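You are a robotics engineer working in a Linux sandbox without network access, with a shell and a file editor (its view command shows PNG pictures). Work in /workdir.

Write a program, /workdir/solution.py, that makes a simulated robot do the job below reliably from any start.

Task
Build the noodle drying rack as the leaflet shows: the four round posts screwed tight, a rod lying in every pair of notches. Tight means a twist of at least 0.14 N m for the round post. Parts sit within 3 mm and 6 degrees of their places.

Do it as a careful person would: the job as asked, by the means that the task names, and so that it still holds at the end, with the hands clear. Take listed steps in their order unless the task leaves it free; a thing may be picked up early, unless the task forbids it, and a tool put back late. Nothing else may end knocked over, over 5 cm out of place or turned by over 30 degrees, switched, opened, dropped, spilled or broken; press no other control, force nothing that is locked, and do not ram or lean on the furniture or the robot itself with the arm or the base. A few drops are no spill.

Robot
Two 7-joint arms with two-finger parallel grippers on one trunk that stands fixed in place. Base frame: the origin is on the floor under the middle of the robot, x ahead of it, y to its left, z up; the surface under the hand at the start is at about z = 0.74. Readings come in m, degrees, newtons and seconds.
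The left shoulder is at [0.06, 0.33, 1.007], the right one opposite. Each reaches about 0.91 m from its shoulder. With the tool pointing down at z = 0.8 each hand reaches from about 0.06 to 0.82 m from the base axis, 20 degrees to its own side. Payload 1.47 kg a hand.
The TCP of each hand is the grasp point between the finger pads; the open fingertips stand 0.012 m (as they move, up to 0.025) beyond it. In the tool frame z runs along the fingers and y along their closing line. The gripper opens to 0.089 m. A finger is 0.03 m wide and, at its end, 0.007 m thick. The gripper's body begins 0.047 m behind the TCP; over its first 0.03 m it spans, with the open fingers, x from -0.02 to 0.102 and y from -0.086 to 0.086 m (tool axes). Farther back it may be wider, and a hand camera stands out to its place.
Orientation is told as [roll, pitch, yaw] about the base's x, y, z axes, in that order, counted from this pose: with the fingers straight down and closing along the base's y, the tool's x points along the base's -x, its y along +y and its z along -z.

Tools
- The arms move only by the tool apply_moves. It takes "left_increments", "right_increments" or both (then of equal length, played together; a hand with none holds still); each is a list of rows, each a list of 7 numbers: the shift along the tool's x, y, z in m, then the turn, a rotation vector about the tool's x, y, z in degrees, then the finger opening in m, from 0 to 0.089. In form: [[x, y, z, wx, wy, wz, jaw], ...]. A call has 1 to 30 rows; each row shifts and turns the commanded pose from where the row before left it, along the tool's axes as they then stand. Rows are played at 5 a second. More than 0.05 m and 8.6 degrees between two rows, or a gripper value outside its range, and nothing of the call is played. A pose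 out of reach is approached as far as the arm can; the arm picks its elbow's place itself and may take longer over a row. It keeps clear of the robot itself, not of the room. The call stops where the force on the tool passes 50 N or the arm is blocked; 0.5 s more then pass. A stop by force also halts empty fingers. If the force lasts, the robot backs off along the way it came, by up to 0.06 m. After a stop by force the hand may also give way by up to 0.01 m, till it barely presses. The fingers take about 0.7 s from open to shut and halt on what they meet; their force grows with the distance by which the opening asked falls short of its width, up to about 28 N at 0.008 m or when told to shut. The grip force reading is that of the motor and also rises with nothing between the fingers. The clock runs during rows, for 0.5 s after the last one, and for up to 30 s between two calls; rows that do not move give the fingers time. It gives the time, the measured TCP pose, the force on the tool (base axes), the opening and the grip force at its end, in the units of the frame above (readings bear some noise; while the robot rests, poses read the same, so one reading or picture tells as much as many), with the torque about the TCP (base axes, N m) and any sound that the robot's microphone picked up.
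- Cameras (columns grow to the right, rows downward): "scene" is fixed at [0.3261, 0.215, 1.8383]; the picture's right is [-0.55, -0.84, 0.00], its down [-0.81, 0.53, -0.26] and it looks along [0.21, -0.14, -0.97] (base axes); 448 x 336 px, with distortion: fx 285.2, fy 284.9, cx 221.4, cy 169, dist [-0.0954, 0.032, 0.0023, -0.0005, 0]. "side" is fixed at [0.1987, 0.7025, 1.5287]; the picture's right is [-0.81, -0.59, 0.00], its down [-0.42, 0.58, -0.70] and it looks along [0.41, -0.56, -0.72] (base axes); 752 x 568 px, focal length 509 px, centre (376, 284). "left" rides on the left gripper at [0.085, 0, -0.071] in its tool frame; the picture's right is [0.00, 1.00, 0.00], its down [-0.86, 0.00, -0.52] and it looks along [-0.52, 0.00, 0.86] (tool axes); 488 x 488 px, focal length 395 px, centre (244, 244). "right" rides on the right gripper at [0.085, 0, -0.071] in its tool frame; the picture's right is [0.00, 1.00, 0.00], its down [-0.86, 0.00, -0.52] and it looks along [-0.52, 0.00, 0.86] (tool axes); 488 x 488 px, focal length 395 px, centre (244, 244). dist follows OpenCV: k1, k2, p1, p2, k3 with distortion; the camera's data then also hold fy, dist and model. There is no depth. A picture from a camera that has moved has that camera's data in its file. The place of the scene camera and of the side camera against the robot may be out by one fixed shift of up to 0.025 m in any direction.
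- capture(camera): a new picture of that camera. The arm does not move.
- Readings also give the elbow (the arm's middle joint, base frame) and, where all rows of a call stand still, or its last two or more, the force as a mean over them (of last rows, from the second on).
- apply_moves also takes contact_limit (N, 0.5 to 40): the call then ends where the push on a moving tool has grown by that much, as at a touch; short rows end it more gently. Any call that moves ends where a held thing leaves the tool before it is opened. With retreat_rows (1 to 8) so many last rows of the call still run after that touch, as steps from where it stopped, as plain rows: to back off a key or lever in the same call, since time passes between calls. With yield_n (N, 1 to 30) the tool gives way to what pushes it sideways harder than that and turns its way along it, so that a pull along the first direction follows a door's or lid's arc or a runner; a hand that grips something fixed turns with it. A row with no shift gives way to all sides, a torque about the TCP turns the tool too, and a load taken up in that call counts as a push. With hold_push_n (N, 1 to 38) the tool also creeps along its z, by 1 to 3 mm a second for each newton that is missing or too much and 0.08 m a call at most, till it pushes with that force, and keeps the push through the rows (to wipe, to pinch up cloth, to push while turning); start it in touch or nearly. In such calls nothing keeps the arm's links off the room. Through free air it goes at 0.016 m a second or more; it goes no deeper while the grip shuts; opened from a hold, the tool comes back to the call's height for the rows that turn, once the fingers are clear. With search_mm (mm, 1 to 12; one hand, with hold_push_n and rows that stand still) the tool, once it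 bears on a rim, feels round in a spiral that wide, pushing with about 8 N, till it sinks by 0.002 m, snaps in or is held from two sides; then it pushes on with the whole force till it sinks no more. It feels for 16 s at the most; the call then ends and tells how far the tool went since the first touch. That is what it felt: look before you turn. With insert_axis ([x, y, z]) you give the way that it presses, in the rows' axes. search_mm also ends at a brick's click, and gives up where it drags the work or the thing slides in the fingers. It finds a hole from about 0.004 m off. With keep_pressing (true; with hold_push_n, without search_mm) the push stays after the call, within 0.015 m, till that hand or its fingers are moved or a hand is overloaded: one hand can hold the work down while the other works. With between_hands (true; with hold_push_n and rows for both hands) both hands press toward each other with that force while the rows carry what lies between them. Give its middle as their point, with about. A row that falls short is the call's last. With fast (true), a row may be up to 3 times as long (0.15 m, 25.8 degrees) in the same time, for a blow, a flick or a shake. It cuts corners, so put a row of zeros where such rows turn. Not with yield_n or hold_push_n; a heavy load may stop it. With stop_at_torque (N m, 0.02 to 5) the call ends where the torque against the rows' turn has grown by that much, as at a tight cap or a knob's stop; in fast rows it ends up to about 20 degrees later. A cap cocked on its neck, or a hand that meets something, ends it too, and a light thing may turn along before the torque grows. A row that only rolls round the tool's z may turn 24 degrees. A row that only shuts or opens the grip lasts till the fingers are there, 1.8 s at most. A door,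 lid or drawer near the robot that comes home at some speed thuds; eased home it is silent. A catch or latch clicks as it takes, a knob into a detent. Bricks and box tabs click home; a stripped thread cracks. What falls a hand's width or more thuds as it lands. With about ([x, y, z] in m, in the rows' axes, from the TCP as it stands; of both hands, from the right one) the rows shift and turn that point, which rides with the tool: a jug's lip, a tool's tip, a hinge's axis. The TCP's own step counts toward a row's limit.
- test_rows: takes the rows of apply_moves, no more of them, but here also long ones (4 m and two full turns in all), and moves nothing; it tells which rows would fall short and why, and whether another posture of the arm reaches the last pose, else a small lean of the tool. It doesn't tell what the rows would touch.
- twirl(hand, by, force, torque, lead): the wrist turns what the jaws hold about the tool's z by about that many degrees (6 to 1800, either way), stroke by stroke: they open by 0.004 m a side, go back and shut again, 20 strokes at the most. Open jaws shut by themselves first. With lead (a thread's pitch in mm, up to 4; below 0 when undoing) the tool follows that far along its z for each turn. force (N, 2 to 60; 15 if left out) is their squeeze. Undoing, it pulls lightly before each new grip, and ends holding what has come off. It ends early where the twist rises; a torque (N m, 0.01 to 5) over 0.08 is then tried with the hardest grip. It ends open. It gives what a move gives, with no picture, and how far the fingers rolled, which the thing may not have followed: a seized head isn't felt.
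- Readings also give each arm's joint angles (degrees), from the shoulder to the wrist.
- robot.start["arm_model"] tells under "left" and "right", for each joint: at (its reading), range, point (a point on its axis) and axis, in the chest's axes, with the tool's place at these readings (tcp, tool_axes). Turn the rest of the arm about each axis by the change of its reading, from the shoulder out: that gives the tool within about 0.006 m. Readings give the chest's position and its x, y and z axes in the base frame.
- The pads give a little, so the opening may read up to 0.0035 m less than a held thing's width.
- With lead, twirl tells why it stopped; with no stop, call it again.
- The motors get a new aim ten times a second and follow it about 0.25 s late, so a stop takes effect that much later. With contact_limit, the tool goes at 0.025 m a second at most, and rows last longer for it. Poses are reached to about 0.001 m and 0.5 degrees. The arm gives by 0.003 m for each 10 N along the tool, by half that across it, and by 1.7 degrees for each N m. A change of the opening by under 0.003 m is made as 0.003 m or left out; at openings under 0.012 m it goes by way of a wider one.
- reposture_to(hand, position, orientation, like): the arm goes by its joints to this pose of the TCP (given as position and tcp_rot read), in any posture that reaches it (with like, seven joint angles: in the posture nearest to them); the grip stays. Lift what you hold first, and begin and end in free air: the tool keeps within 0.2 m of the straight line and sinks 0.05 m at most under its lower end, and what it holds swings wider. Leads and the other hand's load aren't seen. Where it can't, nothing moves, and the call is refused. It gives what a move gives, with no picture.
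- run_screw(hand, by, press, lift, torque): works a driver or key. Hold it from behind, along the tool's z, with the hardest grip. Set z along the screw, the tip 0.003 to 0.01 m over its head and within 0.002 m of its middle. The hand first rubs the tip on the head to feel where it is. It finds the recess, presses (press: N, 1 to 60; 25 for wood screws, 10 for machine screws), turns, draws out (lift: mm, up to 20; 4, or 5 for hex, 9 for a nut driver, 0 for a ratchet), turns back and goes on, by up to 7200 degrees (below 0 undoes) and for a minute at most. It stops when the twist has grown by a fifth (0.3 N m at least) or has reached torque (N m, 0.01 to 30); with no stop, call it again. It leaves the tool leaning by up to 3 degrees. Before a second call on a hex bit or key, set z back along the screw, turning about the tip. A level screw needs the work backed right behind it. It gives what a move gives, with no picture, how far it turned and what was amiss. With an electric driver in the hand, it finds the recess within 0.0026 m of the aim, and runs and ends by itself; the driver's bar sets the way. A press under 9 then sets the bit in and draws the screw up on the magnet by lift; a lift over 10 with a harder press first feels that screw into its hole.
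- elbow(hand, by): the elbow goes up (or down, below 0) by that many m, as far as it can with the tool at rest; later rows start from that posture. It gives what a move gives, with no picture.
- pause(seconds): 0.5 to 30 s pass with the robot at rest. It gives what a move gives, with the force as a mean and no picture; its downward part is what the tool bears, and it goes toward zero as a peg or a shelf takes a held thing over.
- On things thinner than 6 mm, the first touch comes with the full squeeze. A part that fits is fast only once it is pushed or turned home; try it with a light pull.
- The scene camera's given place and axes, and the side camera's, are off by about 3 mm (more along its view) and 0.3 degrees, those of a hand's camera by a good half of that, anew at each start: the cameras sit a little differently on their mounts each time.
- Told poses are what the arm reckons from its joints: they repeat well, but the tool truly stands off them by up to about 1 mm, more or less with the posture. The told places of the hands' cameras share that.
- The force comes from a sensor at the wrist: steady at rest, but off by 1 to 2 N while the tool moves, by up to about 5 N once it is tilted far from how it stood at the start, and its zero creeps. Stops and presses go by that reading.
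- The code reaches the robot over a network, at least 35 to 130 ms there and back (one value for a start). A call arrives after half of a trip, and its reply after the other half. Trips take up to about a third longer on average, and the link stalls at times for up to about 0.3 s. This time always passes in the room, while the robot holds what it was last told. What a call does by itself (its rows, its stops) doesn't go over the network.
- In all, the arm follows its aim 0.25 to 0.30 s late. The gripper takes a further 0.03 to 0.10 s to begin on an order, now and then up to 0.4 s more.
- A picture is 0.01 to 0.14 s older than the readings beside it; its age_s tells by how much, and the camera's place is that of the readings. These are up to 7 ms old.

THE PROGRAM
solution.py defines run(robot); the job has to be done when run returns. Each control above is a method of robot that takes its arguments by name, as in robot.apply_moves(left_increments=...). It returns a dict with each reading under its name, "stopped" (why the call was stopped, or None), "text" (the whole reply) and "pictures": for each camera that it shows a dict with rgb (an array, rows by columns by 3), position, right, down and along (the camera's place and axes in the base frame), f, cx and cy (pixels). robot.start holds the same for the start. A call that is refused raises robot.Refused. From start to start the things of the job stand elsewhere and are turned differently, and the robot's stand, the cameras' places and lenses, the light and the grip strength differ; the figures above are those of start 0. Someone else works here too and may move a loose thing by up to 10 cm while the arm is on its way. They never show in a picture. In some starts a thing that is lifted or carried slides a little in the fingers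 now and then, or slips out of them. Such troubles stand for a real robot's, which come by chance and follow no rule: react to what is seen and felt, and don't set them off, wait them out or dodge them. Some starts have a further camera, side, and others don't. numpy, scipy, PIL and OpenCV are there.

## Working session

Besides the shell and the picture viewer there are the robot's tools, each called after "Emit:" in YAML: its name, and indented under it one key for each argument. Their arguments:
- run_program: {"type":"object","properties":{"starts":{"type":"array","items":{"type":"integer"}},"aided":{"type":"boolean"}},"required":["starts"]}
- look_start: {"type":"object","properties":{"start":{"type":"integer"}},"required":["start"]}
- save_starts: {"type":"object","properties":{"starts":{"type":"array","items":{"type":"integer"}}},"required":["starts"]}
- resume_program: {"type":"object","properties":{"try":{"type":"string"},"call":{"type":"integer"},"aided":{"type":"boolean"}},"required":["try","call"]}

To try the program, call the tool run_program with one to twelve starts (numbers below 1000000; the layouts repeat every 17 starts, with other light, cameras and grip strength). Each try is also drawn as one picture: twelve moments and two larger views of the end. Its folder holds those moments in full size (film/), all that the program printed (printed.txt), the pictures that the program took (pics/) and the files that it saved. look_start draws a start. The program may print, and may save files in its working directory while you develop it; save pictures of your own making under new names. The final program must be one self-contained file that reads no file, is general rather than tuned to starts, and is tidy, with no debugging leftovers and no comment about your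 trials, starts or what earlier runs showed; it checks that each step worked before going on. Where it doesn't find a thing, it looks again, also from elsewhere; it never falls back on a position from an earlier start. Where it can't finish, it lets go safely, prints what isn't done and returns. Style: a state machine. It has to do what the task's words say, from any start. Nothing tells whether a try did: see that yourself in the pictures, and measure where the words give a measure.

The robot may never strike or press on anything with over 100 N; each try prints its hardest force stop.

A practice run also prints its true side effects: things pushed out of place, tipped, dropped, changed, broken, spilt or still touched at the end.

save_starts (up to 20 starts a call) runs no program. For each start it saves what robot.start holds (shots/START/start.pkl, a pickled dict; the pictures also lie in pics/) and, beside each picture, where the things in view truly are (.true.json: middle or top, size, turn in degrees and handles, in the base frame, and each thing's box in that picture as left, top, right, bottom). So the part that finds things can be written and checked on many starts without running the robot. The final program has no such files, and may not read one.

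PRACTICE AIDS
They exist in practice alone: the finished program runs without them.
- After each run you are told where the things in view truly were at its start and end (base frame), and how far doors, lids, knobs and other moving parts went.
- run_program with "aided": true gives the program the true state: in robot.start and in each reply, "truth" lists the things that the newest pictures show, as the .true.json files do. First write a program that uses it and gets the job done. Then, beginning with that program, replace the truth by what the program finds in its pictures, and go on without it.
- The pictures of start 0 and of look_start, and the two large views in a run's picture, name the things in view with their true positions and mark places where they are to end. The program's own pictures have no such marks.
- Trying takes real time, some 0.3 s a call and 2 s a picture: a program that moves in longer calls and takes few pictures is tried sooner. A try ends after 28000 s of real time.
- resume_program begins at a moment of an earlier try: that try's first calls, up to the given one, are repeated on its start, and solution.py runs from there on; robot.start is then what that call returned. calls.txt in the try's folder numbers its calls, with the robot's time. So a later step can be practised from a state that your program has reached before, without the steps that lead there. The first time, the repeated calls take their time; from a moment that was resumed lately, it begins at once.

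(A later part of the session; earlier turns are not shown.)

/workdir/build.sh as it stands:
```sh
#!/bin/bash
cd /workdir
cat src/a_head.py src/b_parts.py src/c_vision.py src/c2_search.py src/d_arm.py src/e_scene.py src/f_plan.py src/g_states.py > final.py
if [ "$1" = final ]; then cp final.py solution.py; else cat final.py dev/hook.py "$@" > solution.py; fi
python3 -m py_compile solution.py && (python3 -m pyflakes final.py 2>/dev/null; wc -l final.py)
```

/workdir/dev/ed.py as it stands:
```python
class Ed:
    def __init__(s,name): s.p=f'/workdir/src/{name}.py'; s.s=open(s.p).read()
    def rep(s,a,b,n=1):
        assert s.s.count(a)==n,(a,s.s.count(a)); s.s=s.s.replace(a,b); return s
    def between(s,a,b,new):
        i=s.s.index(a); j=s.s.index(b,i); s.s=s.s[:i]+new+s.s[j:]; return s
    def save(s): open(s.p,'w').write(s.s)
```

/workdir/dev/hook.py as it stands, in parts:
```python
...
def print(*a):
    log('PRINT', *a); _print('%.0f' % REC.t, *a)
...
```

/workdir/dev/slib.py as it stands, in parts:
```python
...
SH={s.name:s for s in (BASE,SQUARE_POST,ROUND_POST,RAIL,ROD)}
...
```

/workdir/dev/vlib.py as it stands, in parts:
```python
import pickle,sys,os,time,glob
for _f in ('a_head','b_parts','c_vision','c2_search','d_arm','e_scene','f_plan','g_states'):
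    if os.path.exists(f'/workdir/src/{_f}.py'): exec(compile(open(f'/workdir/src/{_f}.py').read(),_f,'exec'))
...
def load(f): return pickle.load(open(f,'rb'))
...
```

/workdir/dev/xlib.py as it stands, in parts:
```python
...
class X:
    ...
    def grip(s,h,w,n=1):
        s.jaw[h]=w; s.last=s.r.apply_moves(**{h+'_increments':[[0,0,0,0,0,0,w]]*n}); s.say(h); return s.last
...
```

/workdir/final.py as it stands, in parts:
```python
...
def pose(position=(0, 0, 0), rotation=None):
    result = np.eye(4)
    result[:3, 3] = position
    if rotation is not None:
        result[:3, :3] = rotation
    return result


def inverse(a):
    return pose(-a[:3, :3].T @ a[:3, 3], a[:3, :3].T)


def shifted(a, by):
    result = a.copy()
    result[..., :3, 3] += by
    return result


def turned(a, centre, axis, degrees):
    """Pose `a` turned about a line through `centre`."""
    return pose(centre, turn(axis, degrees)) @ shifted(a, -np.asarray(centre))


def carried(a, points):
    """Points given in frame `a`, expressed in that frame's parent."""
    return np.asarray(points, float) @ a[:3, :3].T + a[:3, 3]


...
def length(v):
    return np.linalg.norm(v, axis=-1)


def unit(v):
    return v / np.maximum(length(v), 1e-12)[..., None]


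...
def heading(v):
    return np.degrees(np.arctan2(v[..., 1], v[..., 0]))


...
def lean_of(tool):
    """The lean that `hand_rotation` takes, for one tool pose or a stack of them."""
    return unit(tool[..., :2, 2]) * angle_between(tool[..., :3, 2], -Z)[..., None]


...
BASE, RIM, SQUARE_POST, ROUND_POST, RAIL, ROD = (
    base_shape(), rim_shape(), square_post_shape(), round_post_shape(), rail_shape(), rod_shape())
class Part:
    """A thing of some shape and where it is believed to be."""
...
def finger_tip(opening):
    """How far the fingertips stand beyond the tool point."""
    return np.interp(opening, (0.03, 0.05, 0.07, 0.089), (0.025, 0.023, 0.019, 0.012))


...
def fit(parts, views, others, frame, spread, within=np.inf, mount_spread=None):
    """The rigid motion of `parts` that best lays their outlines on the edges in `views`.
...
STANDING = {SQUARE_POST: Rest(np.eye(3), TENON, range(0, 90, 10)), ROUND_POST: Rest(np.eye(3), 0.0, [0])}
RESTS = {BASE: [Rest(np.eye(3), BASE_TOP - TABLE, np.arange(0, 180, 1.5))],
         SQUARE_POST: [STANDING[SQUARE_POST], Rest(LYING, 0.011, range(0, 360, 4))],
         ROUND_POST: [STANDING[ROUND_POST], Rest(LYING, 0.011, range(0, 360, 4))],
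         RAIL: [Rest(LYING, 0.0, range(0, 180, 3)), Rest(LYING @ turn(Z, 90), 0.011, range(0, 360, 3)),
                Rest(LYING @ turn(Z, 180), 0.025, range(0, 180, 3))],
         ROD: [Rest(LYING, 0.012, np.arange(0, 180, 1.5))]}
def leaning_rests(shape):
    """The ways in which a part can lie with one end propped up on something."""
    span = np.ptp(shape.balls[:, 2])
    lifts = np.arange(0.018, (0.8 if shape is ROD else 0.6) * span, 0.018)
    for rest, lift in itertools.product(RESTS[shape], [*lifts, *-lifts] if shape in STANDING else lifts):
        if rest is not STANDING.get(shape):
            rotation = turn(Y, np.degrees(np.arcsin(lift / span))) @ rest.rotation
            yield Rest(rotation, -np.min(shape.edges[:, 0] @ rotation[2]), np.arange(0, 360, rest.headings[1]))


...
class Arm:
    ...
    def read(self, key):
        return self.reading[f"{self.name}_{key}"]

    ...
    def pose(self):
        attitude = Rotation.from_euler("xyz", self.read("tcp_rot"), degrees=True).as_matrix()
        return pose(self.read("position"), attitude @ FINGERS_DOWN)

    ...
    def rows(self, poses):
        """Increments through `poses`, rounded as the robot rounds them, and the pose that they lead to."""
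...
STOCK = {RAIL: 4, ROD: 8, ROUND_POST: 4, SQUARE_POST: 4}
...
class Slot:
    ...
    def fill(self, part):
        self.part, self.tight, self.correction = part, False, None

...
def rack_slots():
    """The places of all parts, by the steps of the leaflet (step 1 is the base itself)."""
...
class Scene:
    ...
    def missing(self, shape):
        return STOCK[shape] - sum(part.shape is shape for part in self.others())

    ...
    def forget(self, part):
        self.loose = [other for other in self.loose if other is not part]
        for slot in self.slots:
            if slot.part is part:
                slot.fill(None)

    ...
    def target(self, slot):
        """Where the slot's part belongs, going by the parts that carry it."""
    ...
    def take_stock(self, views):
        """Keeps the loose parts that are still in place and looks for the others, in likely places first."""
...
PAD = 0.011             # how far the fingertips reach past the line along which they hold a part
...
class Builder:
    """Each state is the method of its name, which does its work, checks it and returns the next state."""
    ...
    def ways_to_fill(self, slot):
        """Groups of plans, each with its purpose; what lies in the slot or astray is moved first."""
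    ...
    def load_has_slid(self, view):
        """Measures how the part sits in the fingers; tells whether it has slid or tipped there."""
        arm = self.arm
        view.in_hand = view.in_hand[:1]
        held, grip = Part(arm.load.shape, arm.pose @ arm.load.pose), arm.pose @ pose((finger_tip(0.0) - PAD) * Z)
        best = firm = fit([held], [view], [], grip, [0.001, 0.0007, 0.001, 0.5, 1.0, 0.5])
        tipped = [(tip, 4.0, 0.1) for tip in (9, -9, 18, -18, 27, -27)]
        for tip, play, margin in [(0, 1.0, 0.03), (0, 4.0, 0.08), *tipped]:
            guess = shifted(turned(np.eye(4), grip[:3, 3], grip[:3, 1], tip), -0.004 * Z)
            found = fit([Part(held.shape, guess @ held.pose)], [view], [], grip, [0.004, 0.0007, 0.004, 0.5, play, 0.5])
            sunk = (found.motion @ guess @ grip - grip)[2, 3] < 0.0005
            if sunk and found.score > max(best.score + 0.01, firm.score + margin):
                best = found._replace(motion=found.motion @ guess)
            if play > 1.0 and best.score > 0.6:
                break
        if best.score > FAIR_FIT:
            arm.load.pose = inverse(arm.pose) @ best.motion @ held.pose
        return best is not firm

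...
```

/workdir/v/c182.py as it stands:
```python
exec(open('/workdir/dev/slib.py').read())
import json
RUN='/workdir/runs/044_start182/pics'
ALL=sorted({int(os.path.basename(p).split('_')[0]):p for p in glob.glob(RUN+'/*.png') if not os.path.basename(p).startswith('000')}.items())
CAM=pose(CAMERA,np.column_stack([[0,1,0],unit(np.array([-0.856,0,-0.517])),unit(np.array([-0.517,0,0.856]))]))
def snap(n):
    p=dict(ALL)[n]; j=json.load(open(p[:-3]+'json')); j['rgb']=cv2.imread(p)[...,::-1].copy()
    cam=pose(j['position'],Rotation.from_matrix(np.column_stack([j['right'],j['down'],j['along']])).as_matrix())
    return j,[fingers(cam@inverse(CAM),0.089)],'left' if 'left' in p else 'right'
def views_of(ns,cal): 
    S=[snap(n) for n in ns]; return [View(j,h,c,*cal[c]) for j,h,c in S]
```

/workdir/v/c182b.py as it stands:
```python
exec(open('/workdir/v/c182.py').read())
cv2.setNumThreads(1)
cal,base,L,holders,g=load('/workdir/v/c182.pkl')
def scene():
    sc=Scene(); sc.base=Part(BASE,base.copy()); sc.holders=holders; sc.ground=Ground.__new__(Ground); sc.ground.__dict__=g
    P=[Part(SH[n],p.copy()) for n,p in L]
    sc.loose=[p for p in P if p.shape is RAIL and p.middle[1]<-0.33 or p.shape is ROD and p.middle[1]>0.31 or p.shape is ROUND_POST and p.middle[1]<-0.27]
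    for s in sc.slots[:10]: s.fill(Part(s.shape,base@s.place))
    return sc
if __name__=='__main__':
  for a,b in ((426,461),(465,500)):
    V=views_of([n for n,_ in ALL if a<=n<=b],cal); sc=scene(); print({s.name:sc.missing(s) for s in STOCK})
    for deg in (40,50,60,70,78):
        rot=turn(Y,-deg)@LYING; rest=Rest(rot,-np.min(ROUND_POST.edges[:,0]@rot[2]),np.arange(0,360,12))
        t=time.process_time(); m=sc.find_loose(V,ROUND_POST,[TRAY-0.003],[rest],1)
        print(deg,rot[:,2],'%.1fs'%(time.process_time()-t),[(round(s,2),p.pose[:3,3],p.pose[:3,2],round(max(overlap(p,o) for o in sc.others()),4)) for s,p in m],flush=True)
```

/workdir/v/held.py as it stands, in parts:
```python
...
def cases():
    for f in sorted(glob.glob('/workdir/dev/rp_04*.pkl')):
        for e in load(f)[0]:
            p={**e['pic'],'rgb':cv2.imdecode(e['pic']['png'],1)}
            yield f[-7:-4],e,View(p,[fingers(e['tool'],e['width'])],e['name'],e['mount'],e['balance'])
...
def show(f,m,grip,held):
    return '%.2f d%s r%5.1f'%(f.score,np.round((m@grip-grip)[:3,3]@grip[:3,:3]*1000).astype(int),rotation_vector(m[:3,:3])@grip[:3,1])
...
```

```bash
cd /workdir && cat > v/e1.py <<'E'
exec(open('/workdir/dev/ed.py').read())
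Ed('c2_search').rep('''    for rest, lift in itertools.product(RESTS[shape], [*lifts, *-lifts] if shape in STANDING else lifts):
''','''    if shape in STANDING:       # either end of a post may be up, and it may lean steeply on a neighbour
        lifts = [*lifts, *-lifts, -0.75 * span, -0.86 * span, -0.94 * span]
    for rest, lift in itertools.product(RESTS[shape], lifts):
''').save()
Ed('g_states').rep('''        tipped = [(tip, 4.0, 0.1) for tip in (9, -9, 18, -18, 27, -27)]
        for tip, play, margin in [(0, 1.0, 0.03), (0, 4.0, 0.08), *tipped]:
            guess = shifted(turned(np.eye(4), grip[:3, 3], grip[:3, 1], tip), -0.004 * Z)
''','''        slid = [(0.004, 0, 1.0, 0.03), (0.016, 0, 1.0, 0.1), (0.004, 0, 4.0, 0.08), (0.016, 0, 4.0, 0.1)]
        tipped = [(0.004, tip, 4.0, 0.1) for tip in (9, -9, 18, -18, 27, -27)]
        for drop, tip, play, margin in slid + tipped:       # a guess has to beat the firm hold by its margin
            guess = shifted(turned(np.eye(4), grip[:3, 3], grip[:3, 1], tip), -drop * Z)
''').save()
E
python3 v/e1.py && cat > v/held2.py <<'E'
exec(open('/workdir/v/held.py').read().split("if __name__")[0])
import types
n=0
for run,e,view in cases():
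    n+=1
    arm=types.SimpleNamespace(pose=e['tool'],load=Part(SH[e['shape']],e['load'].copy()))
    slid=Builder.load_has_slid(types.SimpleNamespace(arm=arm),view)
    if slid!=e['slid'] or np.abs(arm.load.pose-e['after']).max()>1e-6:
        held=Part(SH[e['shape']],e['tool']@e['load']); grip=e['tool']@pose((finger_tip(0.0)-PAD)*Z); out=[]
        for a in (e['after'],arm.load.pose):
            m=e['tool']@a@inverse(held.pose); out.append(show(fit([Part(held.shape,m@held.pose)],[view],[],grip,[0.0002]*3+[0.1]*3),m,grip,held))
        print(run,e['n'],e['shape'],e['slid'],slid,*out,sep=' | ')
print(n,'views')
E
python3 v/held2.py &
cat > v/c182c.py <<'E'
exec(open('/workdir/v/c182b.py').read().split("if __name__")[0])
V=views_of([n for n,_ in ALL if 465<=n<=500],cal); sc=scene()
t=time.process_time(); sc.take_stock(V); print('%.0fs'%(time.process_time()-t),{s.name:sc.missing(s) for s in STOCK})
for p in sc.loose:
    if p.shape is ROUND_POST: print(p.pose[:3,3],p.pose[:3,2])
b=Builder(FakeRobot); b.scene=sc
for slot in sc.slots[10:14]:
    slot.attempts=1
    for purpose,options in b.ways_to_fill(slot):
        p=next(options,None)
        if p: print(slot,purpose.name,p.arm.name,p.part.middle,'cost %.1f'%p.cost,lean_of(p.part.pose@inverse(p.grip)),lean_of(p.goal@inverse(p.grip)),p.grip[:3,3],p.opening); break
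    else: print(slot,'none'); break
    sc.forget(p.part); slot.fill(Part(ROUND_POST,sc.target(slot)))
E
python3 v/c182c.py; wait
```

```text
170 | 92 | square post | False | True | 0.51 d[-2  0 -1] r  0.0 | 0.74 d[-3  0 18] r  1.9
170 | 96 | square post | True | True | 0.68 d[-1  0 18] r  0.3 | 0.73 d[-1  0 20] r  1.9
171 | 118 | square post | False | True | 0.43 d[0 0 0] r -0.0 | 0.75 d[-5  0 20] r  0.3
171 | 122 | square post | True | True | 0.56 d[-5  0  9] r  2.9 | 0.82 d[-7  0 20] r -0.4
171 | 127 | square post | True | True | 0.84 d[ 0  0 10] r -5.3 | 0.86 d[-1  0 11] r -5.0
125 views
75s {'rail': 0, 'rod': 0, 'round post': 0, 'square post': 0}
[ 0.6904 -0.361   0.7497] [-0.0073  0.0085  0.9999]
[ 0.6905 -0.4211  0.75  ] [-0.0054  0.0093  0.9999]
[ 0.6905 -0.3011  0.7499] [-0.024  -0.015   0.9996]
[ 0.6903 -0.2404  0.7563] [ 0.1389 -0.499   0.8554]
step 5, round post at [-0.125, -0.085, 0.111] on the base CARRY right [ 0.6899 -0.3605  0.8127] cost 4.1 [7.9614 0.9612] [7.2156 2.6261] [-0.0106 -0.      0.0923] 0.037
step 5, round post at [-0.125, 0.085, 0.111] on the base CARRY right [ 0.6902 -0.4205  0.8129] cost 3.4 [-0.1108 -0.422 ] [-0.3972 -0.1806] [ 0.0006 -0.      0.093 ] 0.037
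step 5, round post at [0.125, -0.085, 0.111] on the base CARRY right [ 0.699  -0.2718  0.8101] cost 7.5 [-7.6965 -0.3548] [26.5049 14.734 ] [-0.0268  0.      0.0597] 0.037
step 5, round post at [0.125, 0.085, 0.111] on the base CARRY right [ 0.689  -0.302   0.8128] cost 4.2 [ 8.0516 -0.6926] [5.1624 4.5063] [-0.0094 -0.      0.0924] 0.037
```

```bash
cd /workdir && cat > v/rb.py <<'E'
import numpy as np
np.set_printoptions(precision=1,suppress=True,linewidth=200)
LO,UP,RL,RU=[],[],[],[]
for line in open('v/b044.txt'):
    n,b,p,r,d=line.split('|'); f=lambda s,k:np.array(s.split(),float).reshape(-1,k)
    b=f(b,3)[0]; p=f(p,2); r=f(r,3); d=f(d,3); best=None
    for yaw in b[2]+np.linspace(-.5,.5,21):
        a=np.radians(yaw); R=np.array([[np.cos(a),np.sin(a)],[-np.sin(a),np.cos(a)]])
        q=(p-b[:2])@R.T; e=q-np.sign(q)*(125,85); c=np.clip(e.mean(0)*0.7,-.5,.5); s=((e-c)**2).sum()
        if best is None or s<best[0]: best=(s,R,c)
    _,R,c=best
    q=(r[:,:2]-b[:2])@R.T-c; er=(q-np.sign(q)*(125,0))@R
    q=(d[:,:2]-b[:2])@R.T-c; N=np.array([-51,-17,17,51]); ed=(q-np.c_[0*q[:,0],N[np.abs(q[:,1:]-N).argmin(1)]])@R
    lo,up=er[r[:,2]<900],er[r[:,2]>900]; LO+=list(lo); UP+=list(up); RL+=list(ed[d[:,2]<900]); RU+=list(ed[d[:,2]>900])
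    print(n,b,'lower',*lo,'upper',*up,'rods L',ed[d[:,2]<900].mean(0),'U',ed[d[:,2]>900].mean(0))
for k,v in dict(lower=LO,upper=UP,rodsL=RL,rodsU=RU).items(): print(k,np.round(np.mean(v,0),2).tolist(),np.round(np.std(v,0),2).tolist())
E
python3 v/rb.py; python3 - <<'E'
import re,glob,numpy as np
# believed offsets of the rails at each inspection in the recorded runs
exec(open('/workdir/dev/vlib.py').read())
np.set_printoptions(precision=1,suppress=True,linewidth=200)
S=rack_slots(); acc={}
for f in sorted(glob.glob('/workdir/dev/rp_04*.pkl')):
    for n,base,poses,corr in load(f)[1]:
        top=max(s.step for s,p in zip(S,poses) if p is not None) if any(p is not None for p in poses) else 0
        for s,p in zip(S,poses):
            if p is not None and s.shape is RAIL and s.step==top: acc.setdefault(s.step,[]).append((Part(RAIL,p).middle-Part(RAIL,base@s.place).middle)[:2]*1000)
for k,v in acc.items(): print(k,len(v),np.mean(v,0),np.std(v,0))
E
```

```text
177 [582.  93. -77.] lower [0.4 1.1] [ 0.6 -0.5] upper [-1.6  1.1] [-0.4 -0.5] rods L [ 0.5 -0.6] U [-1.5 -0.7]
178 [603.  83. -80.] lower [ 0.5 -0.5] [ 1.5 -0.2] upper [1.5 0.5] [ 1.5 -1.2] rods L [ 1.4 -0.1] U [2.  0.4]
179 [637. -20. -23.] lower [0.6 0.8] [0.1 0.9] upper [0.1 0.9] [ 0.6 -1.2] rods L [0.4 0.7] U [ 0.3 -0.1]
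181 [632.  43. -74.] lower [-0.4  0.5] [-0.6 -0.2] upper [ 0.6 -0.5] [ 1.4 -0.2] rods L [0.  0.4] U [ 0.8 -0.4]
182 [630. -16. -96.] lower [ 1.4 -1.2] [ 1.3 -0.5] upper [ 0.4 -1.2] [ 1.3 -0.5] rods L [0.6 0.1] U [ 0.9 -1.3]
183 [519.  71. -91.] lower [0.1 0. ] [ 0.9 -0. ] upper [0.1 0. ] [ 0.9 -1. ] rods L [1.  0.4] U [1.  0.8]
184 [637.  49. -81.] lower [1.  0.6] [ 1.  -1.6] upper [ 1.  -0.4] [ 1.  -0.6] rods L [1.4 0.7] U [1.3 0.3]
185 [635. -10. -90.] lower [ 0.2 -0.3] [-0.2 -0.4] upper [ 1.2 -0.3] [ 0.8 -1.4] rods L [0.3 0.7] U [0.5 0.7]
186 [610. -58. 165.] lower [0.5 1.7] [-0.5  1.3] upper [0.5 0.7] [0.5 0.3] rods L [0.5 1.5] U [0.7 0.3]
187 [558.  48. -99.] lower [-0.   0.8] [ 1.3 -0.1] upper [ 1.  -1.2] [ 1.3 -1.1] rods L [ 0.9 -0.2] U [ 1.7 -0.6]
188 [652. -55. 157.] lower [1.3 0.9] [0.4 1.1] upper [0.4 0.1] [ 0.3 -0.1] rods L [0.7 1.7] U [0.6 0. ]
lower [0.52, 0.2] [0.63, 0.82]
upper [0.65, -0.35] [0.7, 0.72]
rodsL [0.71, 0.49] [0.55, 0.82]
rodsU [0.74, -0.08] [0.96, 0.78]
3 27 [0.5 0.5] [0.4 0.6]
6 34 [0.7 0. ] [0.7 0.5]
```

```bash
cd /workdir && cat > v/rb2.py <<'E'
exec(open('/workdir/v/held.py').read().split("if __name__")[0])
np.set_printoptions(precision=1,suppress=True,linewidth=200)
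S=rack_slots(); rows=[]
for f in sorted(glob.glob('/workdir/dev/rp_04*.pkl')):
    held,rev=load(f); run=f[len('/workdir/dev/rp_'):-4]
    aided=run.startswith('042'); calls=load(f'/workdir/runs/{run}/calls.pkl')[1] if aided else None
    for e in held:
        if e['shape']!='rail': continue
        m=Part(RAIL,e['tool']@e['after']).middle
        n,base,poses,corr=next(r for r in rev if r[0]>e['n'])
        ks=[k for k,s in enumerate(S) if s.shape is RAIL and poses[k] is not None]
        if not ks: continue
        top=max(S[k].step for k in ks); k=min((k for k in ks if S[k].step==top),key=lambda k:length((poses[k][:3,3]-m)[:2]))
        if length((poses[k][:3,3]-m)[:2])>0.1: continue
        tx=unit(e['tool'][:3,0]*(1,1,0)); ty=np.cross(tx,Z)
        off=(Part(RAIL,poses[k]).middle-Part(RAIL,base@S[k].place).middle)*1000
        corr_=((e['tool']@e['after'])[:3,3]-(e['tool']@e['load'])[:3,3])*1000
        lean=lean_of(e['tool'])@tx[:2]
        s=''
        if aided:
            T=calls[e['n']-1][2]['truth']; t=min(T,key=lambda t:length(np.array(t['centre'])-m)); d=(carried(e['tool']@e['after'],(0.0125,0,0))-t['centre'])*1000
            s='held believed-true x %.1f y %.1f z %.1f'%(d@tx,d@ty,d[2])
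        rows.append((off@tx,off@ty,lean,corr_@tx,top))
        print(run[-3:],e['name'][0],top,'yaw %4.0f lean %5.1f'%(heading(tx),lean),'off x %5.1f y %5.1f'%(off@tx,off@ty),'fit moved x %5.1f z %5.1f'%(corr_@tx,corr_[2]),s)
R=np.array(rows); print(np.round(R.mean(0),2).tolist(),np.round(R.std(0),2).tolist(),np.round(np.corrcoef(R.T)[0],2).tolist())
E
python3 v/rb2.py
```

```text
154 r 3 yaw   67 lean  14.9 off x   0.7 y   0.8 fit moved x  -0.0 z  -0.6 held believed-true x 0.9 y -1.5 z 1.1
154 r 3 yaw   67 lean  -0.8 off x   1.1 y   0.5 fit moved x  -0.2 z   0.0 held believed-true x 0.5 y -2.2 z 0.1
154 r 6 yaw   67 lean  21.8 off x   0.4 y  -0.3 fit moved x  -0.4 z  -0.0 held believed-true x 1.2 y -2.1 z 1.1
154 r 6 yaw   67 lean   0.2 off x   1.1 y  -0.2 fit moved x  -0.3 z  -0.2 held believed-true x 0.2 y -1.9 z 0.3
155 r 3 yaw   70 lean   8.2 off x   0.6 y  -0.5 fit moved x   0.3 z   0.2 held believed-true x 0.9 y -0.3 z 0.6
155 r 3 yaw   70 lean   0.2 off x   0.8 y  -0.2 fit moved x   0.3 z  -0.2 held believed-true x 0.1 y -0.4 z 0.9
155 r 6 yaw   70 lean  15.0 off x   0.3 y   0.1 fit moved x   0.3 z  -0.1 held believed-true x 0.5 y -1.3 z 0.3
155 r 6 yaw   70 lean   0.6 off x   0.6 y   0.4 fit moved x   0.6 z  -2.5 held believed-true x 0.9 y -0.3 z 0.3
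159 l 3 yaw    5 lean  -0.3 off x   0.4 y   0.5 fit moved x   0.5 z  -3.2 held believed-true x 0.6 y 1.0 z 0.7
159 r 3 yaw    5 lean   0.0 off x   0.5 y  -0.3 fit moved x  -0.5 z  -0.4 held believed-true x 0.1 y 0.8 z 0.3
159 l 6 yaw    5 lean   0.5 off x  -0.1 y  -0.7 fit moved x  -0.8 z  -2.5 held believed-true x 0.1 y 1.3 z 0.8
159 r 6 yaw    5 lean   0.7 off x  -0.0 y   0.5 fit moved x  -0.4 z  -1.4 held believed-true x 0.8 y -0.1 z 0.1
165 r 3 yaw   -6 lean  14.8 off x  -0.3 y  -0.5 fit moved x  -0.4 z  -0.8 
165 r 3 yaw   -6 lean   0.1 off x   1.0 y  -0.7 fit moved x  -0.0 z   0.2 
165 r 6 yaw   -6 lean  21.8 off x  -0.2 y  -0.7 fit moved x  -0.2 z   0.4 
165 r 6 yaw   -5 lean   0.3 off x   0.5 y  -0.3 fit moved x  -0.2 z  -0.3 
166 l 3 yaw   -1 lean   0.3 off x   0.7 y   0.7 fit moved x  -0.1 z   0.3 
166 r 3 yaw   -1 lean  -0.0 off x   0.2 y  -0.6 fit moved x   0.3 z  -0.5 
166 l 6 yaw   -1 lean  -0.4 off x   0.1 y  -0.1 fit moved x   0.5 z   0.5 
166 r 6 yaw   -0 lean   0.3 off x  -0.1 y   0.1 fit moved x  -0.1 z  -0.1 
167 r 3 yaw    9 lean  14.6 off x   0.5 y  -1.6 fit moved x  -0.2 z   0.8 
167 r 3 yaw    9 lean  -0.0 off x   1.1 y  -0.1 fit moved x  -0.5 z  -0.1 
167 l 6 yaw    9 lean  30.7 off x  -0.0 y  -0.4 fit moved x   0.0 z   0.7 
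167 r 6 yaw    9 lean   8.4 off x  -0.3 y   0.4 fit moved x   0.3 z  -0.8 
168 r 3 yaw    0 lean   7.9 off x   0.5 y  -1.5 fit moved x  -0.1 z  -1.6 
168 r 3 yaw    0 lean   0.1 off x   0.7 y  -1.2 fit moved x  -0.4 z  -0.7 
168 r 6 yaw    1 lean  14.7 off x  -0.3 y   0.0 fit moved x   0.2 z   0.3 
168 r 6 yaw    0 lean   0.5 off x   0.3 y   1.4 fit moved x  -0.2 z  -0.3 
169 r 3 yaw   71 lean   8.3 off x   0.5 y   0.0 fit moved x   0.9 z  -2.0 
169 r 3 yaw   71 lean   0.6 off x   0.5 y   0.0 fit moved x   0.8 z   0.0 
169 r 6 yaw   71 lean  15.0 off x   0.1 y   1.6 fit moved x   0.7 z  -0.5 
169 r 6 yaw   70 lean  15.3 off x   0.1 y   1.6 fit moved x   0.0 z   0.3 
169 r 6 yaw   71 lean  -0.2 off x   0.5 y   1.5 fit moved x   0.4 z  -0.2 
170 l 3 yaw   -9 lean   0.4 off x   1.0 y   0.2 fit moved x  -0.2 z  -0.2 
170 r 3 yaw   -9 lean   0.5 off x   0.9 y  -0.7 fit moved x  -1.0 z   0.1 
170 l 6 yaw   -9 lean  14.8 off x   0.4 y  -0.4 fit moved x   0.0 z   0.4 
170 r 6 yaw   -9 lean   0.5 off x   0.6 y   0.4 fit moved x  -0.5 z  -0.1 
171 r 3 yaw   67 lean  22.1 off x   0.4 y   0.8 fit moved x  -0.3 z   0.1 
171 r 3 yaw   67 lean   0.0 off x   0.4 y  -0.1 fit moved x  -0.6 z   0.4 
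171 r 6 yaw   67 lean  22.0 off x   0.2 y   0.2 fit moved x  -0.4 z  -0.0 
171 r 6 yaw   67 lean   0.5 off x   1.1 y   0.1 fit moved x  -0.3 z  -0.2 
[0.42, 0.02, 6.7, -0.05, 4.54] [0.4, 0.74, 8.65, 0.43, 1.5] [1.0, -0.07, -0.45, -0.15, -0.45]
```

```bash
cd /workdir && ./build.sh final && cmp final.py solution.py && awk 'length>120' solution.py | wc -l; diff dev/solution_clean_043.py solution.py; rm -rf dev/src_045; cp -r src dev/src_045; cp solution.py dev/solution_clean_045.py
nohup bash -c 'for i in $(seq 1 200); do echo "$(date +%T) $(free -m | awk "/Mem/{print \$3,\$7}") $(ps -u agent -o rss= --sort=-rss | head -12 | awk "{printf \"%d \", \$1/1024}")"; sleep 20; done' > v/mem.txt 2>&1 &
```

```text
2348 final.py
0
550c550,552
<     for rest, lift in itertools.product(RESTS[shape], [*lifts, *-lifts] if shape in STANDING else lifts):
---
>     if shape in STANDING:       # either end of a post may be up, and it may lean steeply on a neighbour
>         lifts = [*lifts, *-lifts, -0.75 * span, -0.86 * span, -0.94 * span]
>     for rest, lift in itertools.product(RESTS[shape], lifts):
2147,2149c2149,2152
<         tipped = [(tip, 4.0, 0.1) for tip in (9, -9, 18, -18, 27, -27)]
<         for tip, play, margin in [(0, 1.0, 0.03), (0, 4.0, 0.08), *tipped]:
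<             guess = shifted(turned(np.eye(4), grip[:3, 3], grip[:3, 1], tip), -0.004 * Z)
---
>         slid = [(0.004, 0, 1.0, 0.03), (0.016, 0, 1.0, 0.1), (0.004, 0, 4.0, 0.08), (0.016, 0, 4.0, 0.1)]
>         tipped = [(0.004, tip, 4.0, 0.1) for tip in (9, -9, 18, -18, 27, -27)]
>         for drop, tip, play, margin in slid + tipped:       # a guess has to beat the firm hold by its margin
>             guess = shifted(turned(np.eye(4), grip[:3, 3], grip[:3, 1], tip), -drop * Z)
```

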